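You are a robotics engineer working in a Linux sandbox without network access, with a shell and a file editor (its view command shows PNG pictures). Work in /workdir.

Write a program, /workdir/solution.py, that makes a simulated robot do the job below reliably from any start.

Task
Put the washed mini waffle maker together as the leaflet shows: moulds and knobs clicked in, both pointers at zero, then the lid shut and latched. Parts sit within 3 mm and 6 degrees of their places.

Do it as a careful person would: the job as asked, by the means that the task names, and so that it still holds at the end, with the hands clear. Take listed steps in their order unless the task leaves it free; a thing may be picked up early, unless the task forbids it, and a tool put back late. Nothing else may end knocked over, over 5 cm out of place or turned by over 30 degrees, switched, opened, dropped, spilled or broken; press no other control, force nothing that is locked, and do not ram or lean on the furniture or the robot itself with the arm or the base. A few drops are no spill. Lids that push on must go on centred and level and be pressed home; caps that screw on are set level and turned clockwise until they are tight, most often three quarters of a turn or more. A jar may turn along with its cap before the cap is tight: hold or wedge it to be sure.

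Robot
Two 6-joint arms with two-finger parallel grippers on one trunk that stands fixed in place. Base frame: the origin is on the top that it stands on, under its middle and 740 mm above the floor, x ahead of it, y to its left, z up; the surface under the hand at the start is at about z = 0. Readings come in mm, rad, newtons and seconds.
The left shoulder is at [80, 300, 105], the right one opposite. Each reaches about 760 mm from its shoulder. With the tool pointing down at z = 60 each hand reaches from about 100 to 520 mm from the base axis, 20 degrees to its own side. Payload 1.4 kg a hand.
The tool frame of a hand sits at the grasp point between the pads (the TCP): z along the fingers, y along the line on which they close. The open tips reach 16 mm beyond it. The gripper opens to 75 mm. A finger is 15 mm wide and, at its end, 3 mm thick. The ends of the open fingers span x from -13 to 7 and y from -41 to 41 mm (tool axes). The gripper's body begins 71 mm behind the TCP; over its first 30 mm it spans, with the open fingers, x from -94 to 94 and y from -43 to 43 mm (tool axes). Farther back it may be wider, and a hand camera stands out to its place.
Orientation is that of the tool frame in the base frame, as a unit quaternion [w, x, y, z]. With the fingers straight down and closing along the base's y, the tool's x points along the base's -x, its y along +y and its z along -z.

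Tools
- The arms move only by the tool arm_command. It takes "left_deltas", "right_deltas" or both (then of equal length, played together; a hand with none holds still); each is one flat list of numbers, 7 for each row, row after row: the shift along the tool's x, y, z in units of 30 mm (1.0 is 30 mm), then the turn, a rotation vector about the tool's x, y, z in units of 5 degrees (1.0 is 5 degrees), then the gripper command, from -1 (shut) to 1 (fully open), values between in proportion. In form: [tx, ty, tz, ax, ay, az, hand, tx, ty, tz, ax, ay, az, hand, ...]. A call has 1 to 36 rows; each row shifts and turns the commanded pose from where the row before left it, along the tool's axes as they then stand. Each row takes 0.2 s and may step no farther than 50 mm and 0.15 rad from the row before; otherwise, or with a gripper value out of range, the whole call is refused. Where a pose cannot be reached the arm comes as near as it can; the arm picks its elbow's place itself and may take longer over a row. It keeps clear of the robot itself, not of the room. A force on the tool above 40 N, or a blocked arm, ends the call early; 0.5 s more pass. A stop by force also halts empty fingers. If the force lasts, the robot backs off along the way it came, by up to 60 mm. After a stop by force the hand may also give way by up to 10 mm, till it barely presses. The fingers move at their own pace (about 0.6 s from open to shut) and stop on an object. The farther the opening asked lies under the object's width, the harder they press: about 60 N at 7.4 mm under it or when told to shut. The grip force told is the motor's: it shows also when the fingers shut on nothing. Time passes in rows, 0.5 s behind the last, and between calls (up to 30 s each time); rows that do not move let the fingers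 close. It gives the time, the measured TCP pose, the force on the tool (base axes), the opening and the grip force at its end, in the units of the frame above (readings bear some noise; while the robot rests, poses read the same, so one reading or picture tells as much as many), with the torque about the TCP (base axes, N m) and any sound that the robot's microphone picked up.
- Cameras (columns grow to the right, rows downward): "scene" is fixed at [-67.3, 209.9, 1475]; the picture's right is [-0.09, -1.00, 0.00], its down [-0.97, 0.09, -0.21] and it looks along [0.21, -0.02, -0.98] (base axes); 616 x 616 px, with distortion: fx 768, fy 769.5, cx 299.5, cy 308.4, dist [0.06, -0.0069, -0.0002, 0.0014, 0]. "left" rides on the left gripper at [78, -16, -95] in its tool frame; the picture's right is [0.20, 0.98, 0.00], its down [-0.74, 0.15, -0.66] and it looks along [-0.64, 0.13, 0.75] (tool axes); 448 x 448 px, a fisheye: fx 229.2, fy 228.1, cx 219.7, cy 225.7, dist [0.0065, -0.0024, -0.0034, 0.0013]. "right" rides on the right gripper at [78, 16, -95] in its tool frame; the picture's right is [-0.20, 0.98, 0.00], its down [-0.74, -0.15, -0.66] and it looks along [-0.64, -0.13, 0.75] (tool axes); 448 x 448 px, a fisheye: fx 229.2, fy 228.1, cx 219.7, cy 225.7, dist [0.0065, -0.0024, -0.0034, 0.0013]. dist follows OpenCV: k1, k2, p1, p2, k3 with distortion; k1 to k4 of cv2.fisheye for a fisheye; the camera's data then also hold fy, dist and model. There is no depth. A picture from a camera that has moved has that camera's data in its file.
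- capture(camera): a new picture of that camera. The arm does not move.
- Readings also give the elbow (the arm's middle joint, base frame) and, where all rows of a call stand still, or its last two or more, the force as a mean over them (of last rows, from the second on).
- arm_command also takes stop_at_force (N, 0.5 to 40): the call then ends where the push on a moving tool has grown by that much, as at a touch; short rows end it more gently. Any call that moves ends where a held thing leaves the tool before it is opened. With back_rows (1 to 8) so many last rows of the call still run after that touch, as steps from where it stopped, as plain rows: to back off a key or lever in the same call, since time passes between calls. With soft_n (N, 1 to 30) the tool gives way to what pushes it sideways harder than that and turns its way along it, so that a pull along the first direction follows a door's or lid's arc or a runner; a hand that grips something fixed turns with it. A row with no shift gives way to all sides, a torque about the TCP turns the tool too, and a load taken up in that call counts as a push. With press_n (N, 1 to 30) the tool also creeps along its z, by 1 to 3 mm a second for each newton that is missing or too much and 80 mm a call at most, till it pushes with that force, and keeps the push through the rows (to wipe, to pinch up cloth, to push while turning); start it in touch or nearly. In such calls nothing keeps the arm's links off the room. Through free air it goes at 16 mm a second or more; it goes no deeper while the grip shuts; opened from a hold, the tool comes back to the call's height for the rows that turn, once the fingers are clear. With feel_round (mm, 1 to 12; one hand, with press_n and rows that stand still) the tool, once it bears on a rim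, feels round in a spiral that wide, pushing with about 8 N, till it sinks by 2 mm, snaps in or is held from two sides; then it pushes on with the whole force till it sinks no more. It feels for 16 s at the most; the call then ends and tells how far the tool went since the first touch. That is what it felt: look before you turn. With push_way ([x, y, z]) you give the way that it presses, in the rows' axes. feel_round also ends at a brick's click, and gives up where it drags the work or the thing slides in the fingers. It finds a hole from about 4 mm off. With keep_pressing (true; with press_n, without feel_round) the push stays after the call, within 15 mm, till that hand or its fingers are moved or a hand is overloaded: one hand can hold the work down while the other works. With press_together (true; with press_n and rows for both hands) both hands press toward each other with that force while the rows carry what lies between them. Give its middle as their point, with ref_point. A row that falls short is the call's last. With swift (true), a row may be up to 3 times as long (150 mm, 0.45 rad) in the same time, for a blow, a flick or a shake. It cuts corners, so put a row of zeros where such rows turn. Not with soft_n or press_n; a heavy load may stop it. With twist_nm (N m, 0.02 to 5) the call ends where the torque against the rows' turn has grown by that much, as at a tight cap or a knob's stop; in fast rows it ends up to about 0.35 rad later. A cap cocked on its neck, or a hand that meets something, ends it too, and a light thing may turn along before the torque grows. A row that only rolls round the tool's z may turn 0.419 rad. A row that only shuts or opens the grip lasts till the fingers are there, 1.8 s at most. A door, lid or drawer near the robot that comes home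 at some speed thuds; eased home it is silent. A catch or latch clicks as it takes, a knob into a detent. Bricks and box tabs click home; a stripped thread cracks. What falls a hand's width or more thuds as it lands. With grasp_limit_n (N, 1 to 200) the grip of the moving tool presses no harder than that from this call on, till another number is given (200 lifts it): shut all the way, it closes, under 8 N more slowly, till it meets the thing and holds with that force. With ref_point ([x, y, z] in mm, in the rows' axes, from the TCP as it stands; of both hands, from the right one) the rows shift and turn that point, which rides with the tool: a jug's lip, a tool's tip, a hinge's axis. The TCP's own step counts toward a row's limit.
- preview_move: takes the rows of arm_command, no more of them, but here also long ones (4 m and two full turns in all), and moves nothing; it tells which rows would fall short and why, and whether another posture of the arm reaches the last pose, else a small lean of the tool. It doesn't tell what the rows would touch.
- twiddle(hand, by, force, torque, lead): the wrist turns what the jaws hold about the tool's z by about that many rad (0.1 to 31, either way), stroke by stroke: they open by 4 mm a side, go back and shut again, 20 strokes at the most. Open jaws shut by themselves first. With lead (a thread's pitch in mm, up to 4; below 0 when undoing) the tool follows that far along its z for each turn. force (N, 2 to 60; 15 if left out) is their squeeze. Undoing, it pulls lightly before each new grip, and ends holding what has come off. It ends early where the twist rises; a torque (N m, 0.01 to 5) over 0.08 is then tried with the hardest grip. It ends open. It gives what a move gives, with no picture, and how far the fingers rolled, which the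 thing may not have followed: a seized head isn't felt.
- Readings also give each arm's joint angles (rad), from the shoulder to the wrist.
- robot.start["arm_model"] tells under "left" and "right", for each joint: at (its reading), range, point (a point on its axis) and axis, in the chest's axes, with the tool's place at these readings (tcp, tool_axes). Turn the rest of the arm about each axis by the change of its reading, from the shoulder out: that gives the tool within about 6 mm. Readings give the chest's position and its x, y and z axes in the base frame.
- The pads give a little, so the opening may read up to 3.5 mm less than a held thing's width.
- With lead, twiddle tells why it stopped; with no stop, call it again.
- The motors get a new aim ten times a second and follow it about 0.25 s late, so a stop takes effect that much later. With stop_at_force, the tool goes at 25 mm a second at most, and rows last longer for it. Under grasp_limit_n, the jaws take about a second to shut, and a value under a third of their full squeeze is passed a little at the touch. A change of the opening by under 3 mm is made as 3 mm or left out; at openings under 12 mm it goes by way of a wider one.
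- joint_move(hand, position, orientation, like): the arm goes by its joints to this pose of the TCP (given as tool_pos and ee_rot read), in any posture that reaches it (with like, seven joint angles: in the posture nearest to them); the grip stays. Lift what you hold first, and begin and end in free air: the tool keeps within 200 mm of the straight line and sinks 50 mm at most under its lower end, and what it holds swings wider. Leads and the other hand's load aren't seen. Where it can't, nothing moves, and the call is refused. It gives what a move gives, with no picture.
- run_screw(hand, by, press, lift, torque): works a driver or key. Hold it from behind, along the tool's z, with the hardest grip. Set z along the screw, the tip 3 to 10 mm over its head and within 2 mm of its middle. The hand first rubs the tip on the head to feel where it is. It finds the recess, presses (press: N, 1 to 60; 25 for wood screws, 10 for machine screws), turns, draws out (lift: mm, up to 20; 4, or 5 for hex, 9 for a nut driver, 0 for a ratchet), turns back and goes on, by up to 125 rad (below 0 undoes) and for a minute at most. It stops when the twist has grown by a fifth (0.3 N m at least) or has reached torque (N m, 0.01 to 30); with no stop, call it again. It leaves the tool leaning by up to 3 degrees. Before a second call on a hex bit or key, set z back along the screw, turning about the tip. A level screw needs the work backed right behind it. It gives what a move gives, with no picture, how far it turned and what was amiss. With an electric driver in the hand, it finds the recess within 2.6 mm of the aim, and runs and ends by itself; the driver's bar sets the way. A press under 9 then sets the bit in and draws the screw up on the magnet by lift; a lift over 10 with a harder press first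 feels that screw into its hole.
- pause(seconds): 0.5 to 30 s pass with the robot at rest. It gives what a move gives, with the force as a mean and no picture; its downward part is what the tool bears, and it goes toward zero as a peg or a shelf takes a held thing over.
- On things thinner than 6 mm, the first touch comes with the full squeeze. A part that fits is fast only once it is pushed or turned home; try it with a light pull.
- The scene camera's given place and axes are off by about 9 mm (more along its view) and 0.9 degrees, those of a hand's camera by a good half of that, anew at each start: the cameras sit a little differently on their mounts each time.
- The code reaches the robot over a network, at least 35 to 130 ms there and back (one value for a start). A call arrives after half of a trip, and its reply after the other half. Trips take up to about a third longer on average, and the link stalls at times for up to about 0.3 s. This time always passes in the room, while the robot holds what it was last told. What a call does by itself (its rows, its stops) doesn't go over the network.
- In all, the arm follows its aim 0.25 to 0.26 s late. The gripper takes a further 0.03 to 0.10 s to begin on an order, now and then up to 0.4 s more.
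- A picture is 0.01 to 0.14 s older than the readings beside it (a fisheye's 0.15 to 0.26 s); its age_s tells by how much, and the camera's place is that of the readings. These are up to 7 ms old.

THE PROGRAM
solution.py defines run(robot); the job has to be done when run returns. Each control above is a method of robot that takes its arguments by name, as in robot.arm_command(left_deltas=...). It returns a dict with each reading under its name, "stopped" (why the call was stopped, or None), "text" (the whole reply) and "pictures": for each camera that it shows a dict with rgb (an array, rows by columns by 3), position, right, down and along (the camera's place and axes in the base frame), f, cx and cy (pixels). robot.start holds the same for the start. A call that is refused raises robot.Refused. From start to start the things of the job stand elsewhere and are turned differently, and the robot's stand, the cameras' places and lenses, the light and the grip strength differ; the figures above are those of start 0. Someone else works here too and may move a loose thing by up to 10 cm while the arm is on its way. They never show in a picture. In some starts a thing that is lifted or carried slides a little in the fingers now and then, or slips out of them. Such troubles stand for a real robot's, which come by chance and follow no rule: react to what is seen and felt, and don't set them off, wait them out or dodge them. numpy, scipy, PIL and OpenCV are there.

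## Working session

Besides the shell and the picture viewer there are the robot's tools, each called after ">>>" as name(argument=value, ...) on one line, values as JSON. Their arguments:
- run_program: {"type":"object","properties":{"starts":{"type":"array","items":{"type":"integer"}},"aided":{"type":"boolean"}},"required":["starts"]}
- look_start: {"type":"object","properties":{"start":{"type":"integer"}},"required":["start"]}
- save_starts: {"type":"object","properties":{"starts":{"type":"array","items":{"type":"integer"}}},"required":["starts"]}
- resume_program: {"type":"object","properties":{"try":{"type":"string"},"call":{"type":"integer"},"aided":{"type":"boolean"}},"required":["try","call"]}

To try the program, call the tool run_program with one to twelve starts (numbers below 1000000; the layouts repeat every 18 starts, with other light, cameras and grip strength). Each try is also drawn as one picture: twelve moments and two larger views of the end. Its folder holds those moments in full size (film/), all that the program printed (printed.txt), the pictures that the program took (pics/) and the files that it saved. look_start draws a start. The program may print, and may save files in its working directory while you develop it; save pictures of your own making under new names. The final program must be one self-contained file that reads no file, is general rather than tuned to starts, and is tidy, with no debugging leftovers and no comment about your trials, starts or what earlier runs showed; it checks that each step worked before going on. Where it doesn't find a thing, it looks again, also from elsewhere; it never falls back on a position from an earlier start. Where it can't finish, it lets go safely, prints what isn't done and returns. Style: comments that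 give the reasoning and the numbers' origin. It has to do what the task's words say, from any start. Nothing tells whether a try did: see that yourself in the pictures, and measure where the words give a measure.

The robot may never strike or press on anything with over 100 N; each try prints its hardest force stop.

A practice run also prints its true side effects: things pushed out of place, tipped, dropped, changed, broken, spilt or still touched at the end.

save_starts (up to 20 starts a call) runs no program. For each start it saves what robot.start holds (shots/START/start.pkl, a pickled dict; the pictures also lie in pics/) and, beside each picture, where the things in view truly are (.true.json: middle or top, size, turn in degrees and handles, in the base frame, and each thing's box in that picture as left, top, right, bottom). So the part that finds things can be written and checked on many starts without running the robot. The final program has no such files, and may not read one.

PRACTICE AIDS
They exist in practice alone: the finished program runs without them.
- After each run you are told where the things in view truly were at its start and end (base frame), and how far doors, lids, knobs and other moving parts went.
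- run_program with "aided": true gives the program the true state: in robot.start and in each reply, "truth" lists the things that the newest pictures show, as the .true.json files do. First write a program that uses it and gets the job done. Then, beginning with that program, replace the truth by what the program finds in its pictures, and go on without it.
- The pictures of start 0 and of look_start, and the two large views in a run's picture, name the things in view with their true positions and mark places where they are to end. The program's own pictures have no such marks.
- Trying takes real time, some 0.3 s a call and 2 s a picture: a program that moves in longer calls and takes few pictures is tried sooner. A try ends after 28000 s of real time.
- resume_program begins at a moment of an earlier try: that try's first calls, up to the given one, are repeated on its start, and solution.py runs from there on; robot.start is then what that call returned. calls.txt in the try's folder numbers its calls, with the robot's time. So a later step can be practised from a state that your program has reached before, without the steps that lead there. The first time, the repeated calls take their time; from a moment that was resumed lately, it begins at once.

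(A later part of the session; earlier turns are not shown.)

```bash
cd /workdir; cat src/10_geometry.py src/20_arm.py
```

```text
"""Put the mini waffle maker together as its leaflet shows, then shut and latch it.

The order is the leaflet's: four moulds in the base, four in the lid, two drip troughs, four corner
cups, the two knobs with their pointers at zero, the lid, the latch. The left arm does it all, as the
right one does not reach the maker.

The motors' readings are off by more than the seats' play of about 1 mm. So the hand's camera first
calibrates itself and the arm, and then measures each part, and each seat together with the held
part, from close above. A step counts as done when it is heard to click or is seen to sit right;
after a trouble the hand is freed, the place is looked over and the step is tried again.
Sizes of the things and of the hand were measured in the cameras' pictures.
"""
import itertools

import cv2
import numpy as np
from scipy.ndimage import gaussian_filter1d, maximum_filter1d
from scipy.optimize import least_squares
from scipy.spatial.transform import Rotation


class Trouble(Exception):
    """A step did not work; the text says what was seen or felt."""


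# --------------------------------------------------------------------------- geometry
# Poses are 4x4 matrices. Lengths are in mm; angles are in degrees unless marked as rad.

def rot(vector):
    """Rotation matrix of a rotation vector (rad)."""
    return cv2.Rodrigues(np.asarray(vector, float).reshape(3, 1))[0]


def frame(turn=np.eye(3), place=(0, 0, 0)):
    pose = np.eye(4)
    pose[:3, :3], pose[:3, 3] = turn, place
    return pose


def shift(x=0.0, y=0.0, z=0.0):
    return frame(place=(x, y, z))


def spin(x=0.0, y=0.0, z=0.0):
    return frame(rot(np.radians([x, y, z])))


def inv(pose):
    return frame(pose[:3, :3].T, -pose[:3, :3].T @ pose[:3, 3])


def carry(pose, points):
    return np.asarray(points, float) @ pose[:3, :3].T + pose[:3, 3]


def from_six(six):
    """Pose from a shift and a rotation vector (rad)."""
    return frame(rot(six[3:]), six[:3])


def to_six(pose):
    return np.r_[pose[:3, 3], Rotation.from_matrix(pose[:3, :3]).as_rotvec()]


def yaw_of(pose):
    return np.degrees(np.arctan2(pose[1, 0], pose[0, 0]))


def wrap(angle, period=360.0):
    return (angle + period / 2) % period - period / 2


def flat(x, y, yaw=0.0, z=0.0):
    """Pose of a thing that stands level."""
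    return shift(x, y, z) @ spin(z=yaw)


def levelled(pose):
    return flat(*pose[:2, 3], yaw_of(pose), pose[2, 3])


def gap(a, b):
    """Level distance between two poses."""
    return float(np.hypot(*(a[:2, 3] - b[:2, 3])))


def tool_down(place, yaw=0.0, pitch=0.0):
    """Tool pose with the fingers down, swung forward by pitch toward the heading yaw.
    The hand's camera then sits behind the fingers and looks along the heading."""
    return flat(place[0], place[1], yaw, place[2]) @ spin(y=180 - pitch)


# A solid is a box with rounded upright edges, as a row: the inverse of its middle's pose (12),
# its half sizes (3) and the radius of the rounding.

def solid(pose, xs, ys, zs, radius=0.0):
    low, high = np.array([xs, ys, zs], float).T
    return np.r_[inv(pose @ shift(*(low + high) / 2))[:3].ravel(), (high - low) / 2, radius]


def within(solids, points):
    """The points in the axes of each solid."""
    rows = solids[:, :12].reshape(-1, 3, 4)
    return points @ rows[:, :, :3].transpose(0, 2, 1) + rows[:, None, :, 3]


def distances(solids, points):
    """Distance of each point from the nearest solid; negative inside one."""
    def corner(a, b):
        return np.hypot(np.maximum(a, 0), np.maximum(b, 0)) + np.minimum(np.maximum(a, b), 0)
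    beyond, radius = np.abs(within(solids, points)) - solids[:, None, 12:15], solids[:, 15, None]
    return corner(corner(beyond[..., 0] + radius, beyond[..., 1] + radius) - radius, beyond[..., 2]).min(0)


def hidden(solids, eye, points):
    """Which points lie behind a solid as seen from the eye."""
    if not len(solids):
        return np.zeros(len(points), bool)
    start, half = within(solids, points), solids[:, None, 12:15]
    way = within(solids, eye[None]) - start + 1e-9
    a, b = (-half - start) / way, (half - start) / way
    enter, leave = np.minimum(a, b).max(2), np.maximum(a, b).min(2)
    return ((enter < leave) & (leave > 0) & (enter < 1)).any(0)



# --------------------------------------------------------------------------- the arm

JOINTS = [0, 1, 3, 4, 5, 6]     # the readings list seven angles; the third is not a joint
# Friction lets each joint rest up to this far behind its command (rad). A joint that is always
# eased in from the same side lags by the same amount, so the tool repeats to about 0.5 mm.
DEAD_BAND = np.array([0.006, 0.024, 0.013, 0.019, 0.016, 0.016])
BACK_OFF = np.array([0.020, 0.060, 0.045, 0.050, 0.045, 0.045])     # where the easing begins
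EASE = (0.6, 0.3, 0.13, 0.05, 0.015, 0.0)
NEAR = 165.0                # this close to the foot, the shoulder hardly lifts the tool any more
STRAIGHT_ELBOW = 0.42       # rad; the arm is stretched out at 0.24
BENT_ELBOW = 0.85           # with less, the force readings grow so unsteady that they stop the arm in free air
# The robot keeps these points of the hand (x, y, z) so far from the axis of the shoulder's housing,
# which stands 34 mm ahead of the foot's axis between z = 52 and 122 (measured with preview_move).
GUARDED = np.array([(74, -16, -92, 55), (-77, 29, -79, 73), (-65, -24, -77, 72), (-13, 40, -63, 58),
                    (-10, -43, -72, 54), (-3, -21, -16, 60), (-3, 21, -16, 60)], float)
MOUNT = frame(rot(np.radians([-34.4, -28.0, 74.8])), (78, -16, -95.5))     # the camera on the tool, as specified


class Kinematics:
    """The arm as its motors see it, from robot.start["arm_model"]."""

    def __init__(self, model, chest):
        self.rest = np.array(model["at"])[JOINTS]
        self.limits = np.array(model["range"])[JOINTS]
        self.limits[2, 0] = STRAIGHT_ELBOW
        self.points = np.array(model["point"])[JOINTS] + chest
        axes = np.array(model["axis"])[JOINTS]
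        self.axes = axes / np.linalg.norm(axes, axis=1, keepdims=True)
        u, _, vt = np.linalg.svd(np.array(model["tool_axes"]).T)
        self.tool = frame(u @ vt, np.array(model["tcp"]) + chest)

    def chain(self, q):
        """The tool's pose, and each joint's axis with a point on it."""
        turn, place = np.eye(3), np.zeros(3)
        axes, points = np.zeros((6, 3)), np.zeros((6, 3))
        for i in range(6):
            axes[i], points[i] = turn @ self.axes[i], turn @ self.points[i] + place
            turn = turn @ rot(self.axes[i] * (q[i] - self.rest[i]))
            place = points[i] - turn @ self.points[i]
        return frame(turn, place) @ self.tool, axes, points

    def forward(self, q, jacobian=False):
        pose, axes, points = self.chain(q)
        if jacobian:
            return pose, np.vstack([np.cross(axes, pose[:3, 3] - points).T, axes.T])
        return pose

    def inverse(self, pose, q):
        """Joint angles near q that give the pose, or None."""
        weight = np.array([1, 1, 1, 200, 200, 200.0])       # 200 mm: the wrist's length
        for _ in range(25):
            now, jacobian = self.forward(q, True)
            turn = Rotation.from_matrix(pose[:3, :3] @ now[:3, :3].T).as_rotvec()
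            error = np.r_[pose[:3, 3] - now[:3, 3], turn] * weight
            if np.abs(error).max() < 0.01:
                return q
            jacobian *= weight[:, None]
            step = np.linalg.solve(jacobian.T @ jacobian + 4 * np.eye(6), jacobian.T @ error)
            q = q + step * min(1.0, 0.4 / np.abs(step).max())
            q[2] = max(q[2], 0.27)                          # keep the elbow up
        return None

    def room(self, q):
        """Least distance of a joint from its limit (rad)."""
        return min((q - self.limits[:, 0]).min(), (self.limits[:, 1] - q).min())


class Arm:
    """An arm with its gripper and camera. Sizes are given for the left one; the right is its mirror image.

    The motors' readings are off by a constant for each joint and a small lean of the base, and
    the camera is off on its mount. These are measured from pictures; every pose that goes in or
    out of this class is a true one.
    """

    def __init__(self, robot, side):
        self.robot, self.side, self.sign = robot, side, 1 if side == "left" else -1
        self.kin = Kinematics(robot.start["arm_model"][side], np.array(robot.start["chest position"]))
        self.foot = self.kin.points[0, :2]
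        self.mirror = np.diag([1, self.sign, 1, 1])
        self.offsets, self.base, self.mount = np.zeros(6), np.eye(4), self.mirror @ MOUNT @ np.diag([self.sign, 1, 1, 1])
        self.neighbour = solid(shift(y=-self.foot[1]), (0, 500), (-60, 60), (90, 450))      # the other arm, parked
        self.sag = np.zeros(6)              # what the joints lag by beyond DEAD_BAND
        self.opening, self.snaps, self.clicks = 75.0, 0, 0
        self.q = self.kin.rest
        self.aim = self.q_aim = None        # the command, which rows are relative to
        self.cut_short = False              # whether the robot has altered the command
        self.snags = []                     # poses that have been tried in vain
        self.read(robot.start)

    # ---- model

    def model(self, q):
        return self.base @ self.kin.forward(q + self.offsets)

    @property
    def pose(self):
        return self.model(self.q)

    def joints(self, pose, margin=0.07):
        """Joint angles for a true pose, or None. The margin leaves room for BACK_OFF."""
        guess = self.kin.rest.copy()
        way = pose[:2, 3] - self.foot
        guess[0] = -self.sign * np.arctan2(way[1], way[0])
        guess[5] = np.radians(wrap(np.degrees(guess[0] + self.sign * np.arctan2(-pose[0, 1], pose[1, 1]))))
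        q = self.kin.inverse(inv(self.base) @ pose, guess)
        if q is None or self.kin.room(q - self.offsets) < margin:
            return None
        return q - self.offsets

    def leeway(self, q):
        """How far the hand is from the zone round the shoulder that the robot bars it from."""
        hand = spin(z=self.sign * np.degrees(q[0])) @ shift(*-self.foot) @ self.kin.forward(q) @ self.mirror
        x, y, z = carry(hand, GUARDED[:, :3]).T
        return (np.linalg.norm([x - 34, y, z - np.clip(z, 52, 122)], axis=0) - GUARDED[:, 3]).min()

    def outward(self, pose):
        """The level direction from the foot to a pose, and how far the pose lies inside 170 mm from the foot."""
        way = np.r_[pose[:2, 3] - self.foot, 0]
        return way / np.linalg.norm(way), max(170 - np.linalg.norm(way), 0)

    def lifters(self, q):
        """The two joints that lower the tool onto q: shoulder and elbow, or elbow and wrist near the foot."""
        return [2, 3] if np.linalg.norm(self.kin.forward(q)[:2, 3] - self.foot) < NEAR else [1, 2]

    def sides(self, q):
        """The way that each joint turns as it is eased in to q. The lifters turn against each other."""
        sides = np.ones(6)
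        sides[self.lifters(q)[1]] = -1
        return sides

    def backed(self, q):
        return q - self.sides(q) * BACK_OFF

    def above(self, q, height):
        """Joint angles that lie this high over q and from which the lifters alone bring the tool
        straight down to q."""
        joints = self.lifters(q)
        for _ in range(4):
            pose, jacobian = self.kin.forward(q + self.offsets, True)
            first, second = (pose[:2, 3] - self.foot) @ jacobian[:2, joints]
            step = np.zeros(6)
            step[joints] = -1, np.clip(first / second, 0, 0.6 if joints[0] == 1 else 2)
            q = q + step * height / 4 / (jacobian[2] @ step)
        return q

    # ---- calls to the robot

    def call(self, control, **arguments):
        try:
            return self.read(getattr(self.robot, control)(**arguments))
        except self.robot.Refused as refusal:
            raise Trouble("the robot refused a move: %s" % refusal)

    def read(self, reply):
        w, x, y, z = reply[self.side + "_ee_rot"]
        self.reading = frame(Rotation.from_quat([x, y, z, w]).as_matrix(), reply[self.side + "_tool_pos"])
        angles = np.array(reply[self.side + "_joint angles"])[JOINTS]
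        q = self.kin.inverse(self.reading, angles)      # the tool's place is the steadier reading
        self.q = angles if q is None else q
        self.width = reply[self.side + "_gripper_width"]
        self.force = np.array(reply[self.side + "_wrist_force"])
        heard = reply.get("text", "").partition("heard:")[2].partition("\n")[0]
        self.snaps += "snap" in heard
        self.clicks += "click" in heard
        return reply

    def sync(self):
        """Make the command known again: stops and presses move it. Needs free air.
        Close to its shoulder the robot refuses this, so the hand then draws outward first."""
        for _ in range(5):
            q = np.clip(self.q, self.kin.limits[:, 0] + 0.01, self.kin.limits[:, 1] - 0.01)
            self.aim, self.q_aim, self.cut_short = self.kin.forward(q), q, False
            x, y, z, w = Rotation.from_matrix(self.aim[:3, :3]).as_quat()
            try:
                return self.call("joint_move", hand=self.side, position=self.aim[:3, 3].tolist(),
                                 orientation=[float(w), float(x), float(y), float(z)])
            except Trouble:
                self.slide(self.outward(self.pose)[0] * 15 + [0, 0, 8], 2)
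        raise Trouble("the robot finds no way for the arm")

    def send(self, steps, **options):
        """Play steps, each a shift and a rotation vector in the tool's axes, with the present opening."""
        grip = np.clip(self.opening / 37.5 - 1, -1, 1)
        rows = [[*step[:3] / 30, *np.degrees(step[3:]) / 5, grip] for step in steps]
        for i in range(0, len(rows), 36):
            reply = self.call("arm_command", **{self.side + "_deltas": np.ravel(rows[i:i + 36]).tolist()}, **options)
            self.cut_short |= "out of reach" in reply["text"]
            if reply["stopped"]:
                self.aim, self.q_aim = self.reading, self.q
                break
        return reply

    def play(self, path, **options):
        """Command a list of joint angles, a row for each, or more where the step is long."""
        steps = []
        for q in path:
            q = np.clip(q, self.kin.limits[:, 0] + 0.005, self.kin.limits[:, 1] - 0.005)
            six = to_six(inv(self.aim) @ self.kin.forward(q))
            count = int(max(np.linalg.norm(six[:3]) / 42, np.linalg.norm(six[3:]) / 0.13)) + 1
            for between in np.linspace(self.q_aim, q, count + 1)[1:]:
                pose = self.kin.forward(between)
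                steps.append(to_six(inv(self.aim) @ pose))
                self.aim = pose
            self.q_aim = q
        return self.send(steps, **options)

    def move(self, path, **options):
        """Play a path through free air."""
        reply = self.play(path, **options)
        if reply["stopped"]:
            raise Trouble("the arm was stopped: %s" % reply["stopped"])
        if self.cut_short:
            self.sync()
        return reply

    def grip(self, opening, rows=3, **options):
        self.opening = opening
        return self.send(np.zeros((rows, 6)), **options)

    # ---- moves

    def line(self, start, goal, step=12.0):
        """Joint path along a straight line between two true poses."""
        six = to_six(inv(start) @ goal)
        count = int(max(np.linalg.norm(six[:3]) / step, np.linalg.norm(six[3:]) / 0.1)) + 1
        path = [self.joints(start @ from_six(six * (i + 1) / count), 0.0) for i in range(count)]
        return [q for q in path if q is not None]

    def raised(self, q, height):
        """q lifted to at least this height; where the wrist is at its limit the tool tips up.
        Near the foot the way slants outward, away from the shoulder, once it is over the parts."""
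        pose = self.model(q)
        if pose[2, 3] >= height:
            return q
        way, inside = self.outward(pose)
        lifted = shift(*way[:2] * np.clip(2 * (height - max(pose[2, 3], 44)), 0, inside), height - pose[2, 3]) @ pose
        high = self.kin.inverse(inv(self.base) @ lifted, q + self.offsets)
        if high is not None and self.kin.room(high - self.offsets) > 0.01:
            return high - self.offsets
        if not inside:
            return self.above(q, height - pose[2, 3])
        for share in np.r_[np.linspace(0.2, 1, 5), 1]:      # by the three big joints alone
            miss = (pose + share * (lifted - pose) - self.model(q))[:3, 3]
            q = q + np.r_[np.linalg.solve(self.kin.forward(q + self.offsets, True)[1][:3, :3], miss), 0, 0, 0]
        return q

    def column(self, q, height):
        """Path from q straight up to the height."""
        return [q] + [self.raised(q, level) for level in np.arange(height, self.model(q)[2, 3], -15.0)[::-1]]

    def across(self, stations, height):
        """Path through these joint angles that nowhere sinks under the height."""
        return [self.raised(q, height) for a, b in zip(stations, stations[1:])
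                for q in np.linspace(a, b, int(np.abs(b - a).max() / 0.09) + 2)[1:]]

    def settle(self, q, tolerance=np.inf, path=None):
        """Come to rest at q from its sides, learning the sag until the tool is within tolerance.
        The path, if any, leads to where the easing begins."""
        back = self.backed(q)
        for attempt in range(5):
            if attempt or path is None:
                path = [(self.q_aim + back) / 2]
            goal = q + self.sag + self.sides(q) * DEAD_BAND
            self.move(path + [back, back] + [goal + (back - goal) * e for e in EASE])
            miss = np.linalg.norm(self.pose[:3, 3] - self.model(q)[:3, 3])
            if miss > 25:
                raise Trouble("the hand stays %.0f mm from its aim" % miss)
            self.sag = np.clip(self.sag + 0.7 * (q - self.q), -0.02, 0.02)
            if miss < tolerance * (1 + attempt / 4):
                return
            if miss > 8:        # more than friction accounts for
                self.sync()

    def descend(self, q):
        """From a settled pose given by above(), go down to q: the other joints stay stuck."""
        start, goal, joints = self.q_aim.copy(), self.q_aim.copy(), self.lifters(q)
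        goal[joints] = (q + self.sag + self.sides(q) * DEAD_BAND)[joints]
        return self.play([goal + (start - goal) * e for e in (0.85, 0.65, 0.45) + EASE[1:]])

    def follow(self, path, slack, most=30.0, force=None):
        """Go along a joint path under a load; yields after each call how far the tool trails (mm).
        The soft wrist gives way to the load, so the three big joints put the command ahead by what
        the tool trailed, up to most. While it trails by more than slack, a point is tried again."""
        lead, last = np.zeros(3), self.q
        for i, q in enumerate(path):
            friction, last = DEAD_BAND * np.tanh((q - last) / 0.004), q
            jacobian = self.kin.forward(q + self.offsets, True)[1]
            options = {} if force is None else {"grasp_limit_n": float(force[i])}
            for _ in range(3):
                goal = q + self.sag + friction + np.r_[np.linalg.solve(jacobian[:3, :3], lead), 0, 0, 0]
                self.move(list(np.linspace(self.q_aim, goal, 4)[1:]), **options)
                trail = self.model(q)[:3, 3] - self.pose[:3, 3]
                lead = 0.95 * lead + 0.7 * trail
                lead *= min(1, most / np.linalg.norm(lead))
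                yield np.linalg.norm(trail)
                if np.linalg.norm(trail) < slack:
                    break

    def creep(self, way, turn):
        """Shift the tool by a few millimetres in the level, or turn it by a few degrees about the vertical.
        Only the foot's joint and the wrist's pitch and roll move, which leaves the height alone.
        Their command runs ahead, step by step, till friction gives and the readings follow."""
        start, joints = self.pose, [0, 3, 5]
        weight = np.array([1, 1, 40.0])         # 40 mm: a part's corner
        jacobian = self.kin.forward(self.q + self.offsets, True)[1][np.ix_([0, 1, 5], joints)] * weight[:, None]
        wanted = np.r_[way, np.radians(turn)] * weight
        for _ in range(10):
            left = wanted - np.r_[(self.pose - start)[:2, 3], np.radians(yaw_of(self.pose @ inv(start)))] * weight
            note("    creep", left, self.pose[2, 3] - start[2, 3])
            if left @ wanted < 0.15 * wanted @ wanted:
                return
            step = np.zeros(6)
            step[joints] = np.linalg.solve(jacobian, left * min(1, 2.5 / np.linalg.norm(left)))
            self.move([self.q_aim + step] * 2)

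    def slide(self, way, rows=1, **options):
        """Shift the command by way (base axes), in so many rows."""
        return self.send([np.r_[self.pose[:3, :3].T @ way / rows, 0, 0, 0]] * rows, **options)

    def press(self, force, way=(0, 0, 0), rows=5):
        """Bear straight down with the force, while the command shifts by way."""
        down = self.pose[:3, :3].T @ [0, 0, -1]
        return self.slide(np.array(way, float), rows, press_n=force, push_way=down.tolist())

    def press_home(self):
        """Press ever harder till something snaps, which takes up to 25 N; returns whether it did."""
        snaps = self.snaps
        for force in (12, 20, 25, 30):
            if self.snaps == snaps:
                self.press(force)
                note("  press", force, self.pose[:3, 3], np.degrees(self.pose[:2, 2]), self.snaps - snaps)
        for _ in range(3):      # under the push, the fingers would shoot down as they open
            self.press(3)
            note("    eased", self.force)
            if self.force[2] < 14:      # the joints' friction alone reads up to that
                break
        return self.snaps > snaps

    def rise(self, height):
        """Lift by this much. After a press the command lies deep below the tool, so it is raised
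        in steps until the readings follow. The way slants outward near the foot and inward far from it."""
        goal = self.pose[2, 3] + height
        for _ in range(14):
            if self.pose[2, 3] > goal:
                break
            way, inside = self.outward(self.pose)
            slant = min(inside, 20) - 20 * (self.q[2] < BENT_ELBOW)
            self.slide(way * slant * (self.pose[2, 3] > 40) + [0, 0, 16], 2)
        self.sync()

    def look(self):
        return View(self, self.robot.capture(camera=self.side)["pictures"][self.side])
```

```bash
cd /workdir; cat src/50_parts.py
```

```text
# --------------------------------------------------------------------------- the parts
# A part's frame: origin in the middle of its underside, z up. A trough is long in y, and a knob's
# pointer lies along x, so that each part is in place when it has its seat's frame.

MOULD_FOOT = np.vstack([rectangle(26.8, 26.8, 0, 1, BRIGHTER, 6.5, 6)] +
                       [moved(spin(z=turn) @ shift(20.3, 20.3), circle(6.5, 0, 1, BRIGHTER, 8)[:2])
                        for turn in range(0, 360, 90)])
MOULD_TOP = moved(shift(z=14), MOULD_FOOT)
MOULD_HOLLOW = circle(24.8, 14, 1, BRIGHTER, 36)
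MOULD_STUDS = np.vstack([moved(shift(x, y), rectangle(2.2, 2.2, 11.9, 1, DARKER, 0.5))
                         for x in (-18, -6, 6, 18) for y in (-18, -6, 6, 18) if abs(x) + abs(y) < 30])
TROUGH_MOUTH, TROUGH_FOOT = rectangle(9.85, 32.95, 15, 1, BRIGHTER, 3, 4), rectangle(10.7, 33.7, 0, 1, BRIGHTER, 4, 4)
CUP_MOUTH = circle(11.75, 16, 1, BRIGHTER, 24)
KNOB_TOP, KNOB_FOOT = circle(13.15, 17.1, 1, EITHER, 24), circle(13.5, 0, 1, EITHER, 24)
KNOB_POINTER = np.vstack([edge((1.5, 1.45 * s, 18.2), (12, 1.45 * s, 18.2), (0, s, 0), BRIGHTER, 2.5)
                          for s in (1, -1)])


def mould_marks(eye):
    """A mould is darker than what is round it, and its hollow is darker than its top. From afar the
    studs' tops show only against their near sides."""
    top, wall = MOULD_TOP.copy(), facing(MOULD_TOP, eye)
    top[wall > 0, 9] = EITHER
    studs = (facing(MOULD_STUDS, eye) > 0.25) | (np.linalg.norm(eye) < 210)
    return np.vstack([top[(wall < 0) | (wall > 0.2)], MOULD_FOOT[wall > 0.05], MOULD_HOLLOW, MOULD_STUDS[studs]])


def trough_marks(eye):
    """A trough's walls are dull, but its steel floor may mirror the lamp behind the near rim."""
    mouth = TROUGH_MOUTH.copy()
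    mouth[facing(mouth, eye) > 0.1, 9] = EITHER
    return np.vstack([mouth, TROUGH_FOOT[facing(TROUGH_FOOT, eye) > 0.25]])


def knob_marks(eye):
    return np.vstack([KNOB_TOP, KNOB_FOOT[facing(KNOB_FOOT, eye) > 0.2], KNOB_POINTER])


class Kind:
    """A kind of part: half its size in plan, its height, the turn after which it looks the same
    (0 if round), its marks as seen from an eye, and whether it clicks into its seat."""

    def __init__(self, name, half, height, period, marks, clicks):
        self.name, self.half, self.height, self.period = name, np.array(half), height, period
        self.marks, self.clicks = marks, clicks
        self.round = period in (0, 360)
        self.rounding = half[0] if self.round else 3.0
        # The others are of steel 1.1 mm thick, whose rim may mirror something dark and so widen the mouth.
        self.rims = (0.0,) if clicks else (0.0, 1.1)


MOULD = Kind("mould", (27, 27), 14, 90, mould_marks, True)
TROUGH = Kind("drip trough", (11, 34), 15, 180, trough_marks, False)
CUP = Kind("corner cup", (13, 13), 16, 0, lambda eye: CUP_MOUTH, False)
HEAT = Kind("heat knob", (13.5, 13.5), 18, 360, knob_marks, True)
TIMER = Kind("timer knob", (13.5, 13.5), 18, 360, knob_marks, True)
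RIM_LINES = {TROUGH: rectangle(10.4, 33.4, 15, 1, LINE, 2, 2), CUP: circle(12.4, 16, 1, LINE, 48)}

SURE = 0.55                 # a part's weight from half its marks at 170 mm, or all at 340 mm


class Part:
    """A part at a pose; its weight says how well it has been seen there, its peak how well at the best."""

    def __init__(self, kind, pose, weight=0.0):
        self.kind, self.pose, self.weight, self.peak = kind, pose, weight, weight

    @property
    def on_maker(self):
        return self.pose[2, 3] > 20

    def solid(self, base=np.eye(4), grow=0.0):
        x, y = self.kind.half + grow
        return solid(base @ self.pose, (-x, x), (-y, y), (0, self.kind.height + grow), self.kind.rounding + grow)

    def outline(self):
        """Points round its underside."""
        if self.kind.round:
            return carry(self.pose, circle(self.kind.half[0], 0, 1, 0, 12)[:, :3])
        return carry(self.pose, rectangle(*self.kind.half, 0, 1, 0, -1, 7)[:, :3])


def part_sight(view, camera, kind, pose, solids=(), rim=0.0):
    local = inv(pose) @ camera
    marks = kind.marks(local[:3, 3]).copy()
    marks[:, :3] += rim * marks[:, 6:9] * (marks[:, 2:3] > 5)
    return view, camera, marks[view.shows(local, marks[:, :3]) & ~hidden(solids, camera[:3, 3], carry(pose, marks[:, :3]))]


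def fit_part(view, kind, guess, solids=(), reaches=(5, 3, 2, 2), sink=1.5):
    """Fit a part that stands level; sink is the doubt (mm) about the height that it stands at."""
    camera = view.camera
    spread = (8, 8, sink, 0.3, 0.3, 10 if kind.period else 0.1)
    return max((Fit(lambda pose: [part_sight(view, camera, kind, pose, solids, rim)], guess, spread, reaches)
                for rim in kind.rims), key=lambda fit: fit.count)


def lies(kind):
    """The ways in which a steel part may lie, in its seat's frame: first flat in it; then off to a side,
    with one edge up on the rim; and farther off, flat on the rim, which stands 4 mm over the seat's floor."""
    poses = [np.eye(4)]
    for heading in range(0, 360, 30 if kind.round else 90):
        span = 2 * kind.half[int(heading % 180 == 90)]
        ways = [shift(off, 0, 2) @ spin(y=-np.degrees(4.3 / (span - off))) for off in (1.2, 2.2, 3.2)]
        poses += [spin(z=heading) @ way @ spin(z=-heading) for way in ways + [shift(off, 0, 4) for off in (4, 5.5, 7)]]
    return np.array(poses)


def rim_light(view, camera, kind, poses):
    """How well a steel part's rim shows where each of the poses has it (0 to 1), and what share of it
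    is in view. It is a bright line or, worth less, a step where something brighter lies behind it.
    The picture may be off by a pixel as a whole."""
    ring = moved(poses[0], RIM_LINES[kind])
    seen = view.shows(camera, ring[:, :3])
    if not seen.any():
        return np.zeros(len(poses)), 0.0
    here, ahead = (view.project(camera, ring[seen, :3] + step * ring[seen, 3:6]) for step in (0, 0.1))
    across = (ahead - here)[:, ::-1] * [-1, 1]
    across /= np.linalg.norm(across, axis=1, keepdims=True)
    pixels = view.project(camera, np.array([carry(pose, RIM_LINES[kind][seen, :3]) for pose in poses]))
    light, scores = np.log(view.gray + 10), []
    for jitter in itertools.product(np.linspace(-1, 1, 5), repeat=2):
        at = {off: view.sample(light, pixels + jitter + off * across, cv2.INTER_LINEAR)
              for off in (-3, -1.5, -1, 0, 1, 1.5, 3)}
        line = at[0] - np.maximum(at[-1.5], at[1.5])
        step = np.abs(at[1] - at[-1]) - np.maximum(np.abs(at[3] - at[1]), np.abs(at[-3] - at[-1]))
        scores.append(np.maximum(np.tanh(line / 0.1), 0.6 * np.tanh(step / 0.15)).clip(0).mean(1))
    return np.max(scores, 0), seen.mean()


def colours(view, camera, pose, points):
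    return view.sample(view.rgb, view.project(camera, carry(pose, points))[None], cv2.INTER_LINEAR)[0].astype(float)


def pointer_of(view, camera, pose):
    """Direction of the darkest ray on a knob's top, how much darker it is than the rays 40 degrees to
    its sides, and how rough the rest of the top is (both as logarithms). Glare and the edges of
    shadows are too soft to count as rough."""
    angles = np.arange(0, 360, 5)
    rays = np.array([[r * np.cos(a), r * np.sin(a), 18] for a in np.radians(angles) for r in (4, 6, 8, 10)])
    light = np.log(colours(view, camera, pose, rays).max(1) + 10).reshape(len(angles), -1)
    dark = np.sort(np.minimum(np.roll(light, 8, 0), np.roll(light, -8, 0)) - light, 1)[:, :3].mean(1)
    rough = np.abs(light - (np.roll(light, 4, 0) + np.roll(light, -4, 0)) / 2)
    best = angles[dark.argmax()]
    return wrap(best), dark.max(), rough[np.abs(wrap(angles - best)) > 60].mean()


def confirm(view, kind, guess, solids):
    """The part that a candidate really is, or None. Colours are taken against the surroundings,
    so that the light and the camera's cast drop out."""
    camera, (x, y), grid = view.camera, kind.half, np.linspace(-0.6, 0.6, 5)
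    outer = np.log(colours(view, camera, guess, rectangle(x + 7, y + 7, kind.height / 2, 1, 0, 4, 5)[:, :3]) + 5)

    def tints(points):
        return np.log(colours(view, camera, guess, points) + 5) - np.percentile(outer, 70, axis=0)

    on_table = guess[2, 3] < 10
    if kind is TIMER:
        turn, dark, rough = pointer_of(view, camera, guess)
        if dark < 0.12 or rough > 0.08:
            return None
        # Glare whitens the middle of the top; its edge is over 0.7 redder than blue if orange, under 0.2 if white.
        warmth = np.percentile(tints(circle(11.5, 17.5, 1, 0, 24)[:, :3]) @ [1, 0, -1], 80)
        kind, guess = HEAT if warmth > 0.4 else TIMER, guess @ spin(z=turn)
    else:
        inner = tints([[a * x, b * y, kind.height] for a in grid for b in grid])
        tint = np.median(inner, 0)
        if abs(tint[0] - tint[2]) > 0.3 or (kind is MOULD and on_table and tint.mean() > -0.5):
            return None
        if kind is CUP and inner.mean(1).std() < 0.15:      # bright steel always shows a glint
            return None
    fit = fit_part(view, kind, guess, solids, sink=1.5 if kind is TROUGH and on_table else 3)
    whole = len(kind.marks(carry(inv(fit.pose), camera[:3, 3])))
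    if fit.share < (0.68 if kind is CUP else 0.55) or fit.count < (0.4 if kind.round else 0.45) * whole:
        return None
    if kind is TROUGH:      # any two long edges look like its sides, so both ends have to show
        for side in (1, -1):
            end = fit.marks[side * fit.marks[:, 7] > 0.5]
            if not len(end) or (view.find_edges(inv(fit.pose) @ camera, end, 4)[2] > 0.04).sum() < 3:
                return None
    if kind.period == 360:
        turn, dark, rough = pointer_of(view, camera, fit.pose)
        if abs(turn) > 12 or dark < 0.3 or rough > 0.035:
            return None
    distance = np.linalg.norm(fit.pose[:3, 3] - camera[:3, 3])
    return Part(kind, levelled(fit.pose), (fit.count / whole * 250 / distance) ** 2)


def find_parts(view, solids, z=0.0):
    """The parts that a view shows upright at height z. Large ones come first, since their details
    resemble small ones."""
    eye, parts, taken = view.camera[:3, 3], [], []
    order = [MOULD, TIMER, TROUGH, CUP]
    for kind, guess, _ in sorted(candidates(view, z), key=lambda found: (order.index(found[0]), -found[2])):
        top = carry(guess, [[0, 0, kind.height]])
        if hidden(np.array(taken), eye, top)[0] or hidden(solids, eye, Part(kind, guess).outline() + [0, 0, 15]).mean() > 0.6:
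            continue
        part = confirm(view, kind, guess, solids)
        if part:
            parts.append(part)
            taken.append(part.solid(grow=8))
    return parts


def search_mould(view, expected):
    """Fit a mould within 50 mm of where it is expected, in the view of an arm that isn't calibrated."""
    guesses = [flat(*pose[:2, 3], yaw_of(expected)) for kind, pose, _ in candidates(view)
               if kind is MOULD and gap(pose, expected) < 50]
    return max((Fit(lambda pose: [part_sight(view, view.camera, MOULD, pose)], guess, LOOSE, (8, 5, 3, 2, 2))
                for guess in guesses + [expected]), key=lambda fit: fit.count)


def edges_from_above(view, z, level, step, ahead, reach):
    """A level grid round the spot that the camera looks at, and the edges at that level as vectors.
    Its middle lies ahead of the camera, and it reaches out, by these shares of the camera's height over
    parts that stand at z. Every clear edge counts alike: shadows and glints change contrast a lot."""
    camera = view.camera
    height, way = camera[2, 3] - z - 15, camera[:2, 2] / np.linalg.norm(camera[:2, 2])
    points, pixels = plan_view(view, camera, camera[:2, 3] + ahead * height * way, reach * height, level, step)
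    gx, gy = np.gradient(cv2.GaussianBlur(view.sample(np.log(view.gray + 10), pixels, cv2.INTER_LINEAR), (0, 0), 0.7))
    return points, np.array([gx, gy]) * view.shows(camera, points) / (np.hypot(gx, gy) + 0.025 * step / 1.5)


def match(images, marks, values, step):
    """Mean over the marks of the images times the marks' values, for each place in the grid."""
    cells = np.round(marks[:, :2] / step).astype(int)
    reach, score = np.abs(cells).max(), 0
    for image, weights in zip(images, values):
        pattern = np.zeros((2 * reach + 1,) * 2, np.float32)
        np.add.at(pattern, tuple(cells.T + reach), weights / len(marks))
        score = score + cv2.filter2D(image, -1, pattern)
    return score


def doubled(x, y):
    """With an edge's angle doubled, it is all one which side is brighter."""
    return np.array([x * x - y * y, 2 * x * y]) / (np.hypot(x, y) + 1e-6)


def best_places(points, z, kind, turn, outline, score, least):
    """Where an outline, turned in steps of turn, scores best and over least: (kind, pose, score)."""
    yaws = range(0, max(kind.period, 1), turn)
    scores = [score(moved(spin(z=yaw), outline)) for yaw in yaws]
    best, which = np.max(scores, 0), np.argmax(scores, 0)
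    return [(kind, flat(*points[i, j, :2], yaws[which[i, j]], z), best[i, j])
            for i, j in np.argwhere((best > least) & (best == cv2.dilate(best, np.ones((13, 13)))))]


def candidates(view, z=0.0):
    """Places where the edges seen from above resemble a part: (kind, pose, score)."""
    step = 1.5
    (_, feet), (points, tops) = (edges_from_above(view, z, level, step, 0.6, 1.65) for level in (z, z + 15))
    toward = (view.camera[:2, 3] - points[..., :2]).astype(np.float32)

    def dark_top(marks):
        return match(tops, marks, marks[:, 6:8].T, step)

    def any_top(marks):
        return match(doubled(*tops), marks, doubled(*marks[:, 6:8].T), step)

    def silhouette(marks):
        """The outline of a dull box is its foot on the near sides and its top on the far ones."""
        score = 0
        for normal in np.unique(marks[:, 6:8], axis=0).astype(np.float32):
            side, field = marks[marks[:, 6:8] @ normal > 0.9], np.where(toward @ normal > 0, feet, tops)
            score = score + match([field[0] * normal[0] + field[1] * normal[1]], side, [len(side) / len(marks)], step)
        return score

    shapes = [(MOULD, 10, np.vstack([rectangle(27, 27, 0, 1, 0, 5, 1.5), circle(24.2, 0, 1, 0, 100)]), dark_top, 0.3),
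              (TROUGH, 6, rectangle(10.5, 33.5, 0, 1, 0, 2, 1.5), silhouette, 0.6),
              (CUP, 1, circle(12.1, 0, 1, 0, 100), dark_top, 0.45), (TIMER, 360, circle(13.3, 0, 1, 0, 100), any_top, 0.3)]
    return [found for shape in shapes for found in best_places(points, z, *shape)]


def find_on_maker(view, kind, z, solids, least=1.17):
    """The parts of a kind that stand at height z on the maker, best first. Its plates are dark, so an
    edge may step either way, and of steel only the rim shows. A true part scores from 0.6 by its outline,
    and from 0.5 more by the fit of its marks or by its rim's light."""
    outline = {MOULD: np.vstack([rectangle(26.8, 26.8, 0, 1, 0, 6.5, 1), circle(24.8, 0, 1, 0, 160)]),
               TROUGH: rectangle(10.4, 33.4, 0, 1, 0, 2, 1), CUP: circle(12.4, 0, 1, 0, 100)}.get(kind, circle(13.3, 0, 1, 0, 100))
    points, tops = edges_from_above(view, z, z + kind.height, 1.0, 0.8, 1.1)
    parts, tops = [], doubled(*tops)
    for _, pose, score in best_places(points, z, kind, 360 if kind.round else 5, outline,
                                      lambda marks: match(tops, marks, doubled(*marks[:, 6:8].T), 1.0), least - 0.7):
        if kind is MOULD:
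            fit = fit_part(view, kind, pose, solids, sink=3)
            parts.append(Part(kind, levelled(fit.pose), score + fit.share * (fit.count > 30)))
        elif kind.clicks:
            knob = confirm(view, TIMER, pose, solids)
            parts += [Part(kind, knob.pose, score + 1)] if knob and knob.kind is kind else []
        else:
            nudges = [flat(x, y, turn) for x in (0, -1, 1) for y in (0, -1, 1) for turn in (0, -2.5, 2.5)]
            light = rim_light(view, inv(pose) @ view.camera, kind, np.array(nudges))[0]
            parts.append(Part(kind, pose @ nudges[light.argmax()], score + light.max()))
    return sorted((part for part in parts if part.weight > least), key=lambda part: -part.weight)
```

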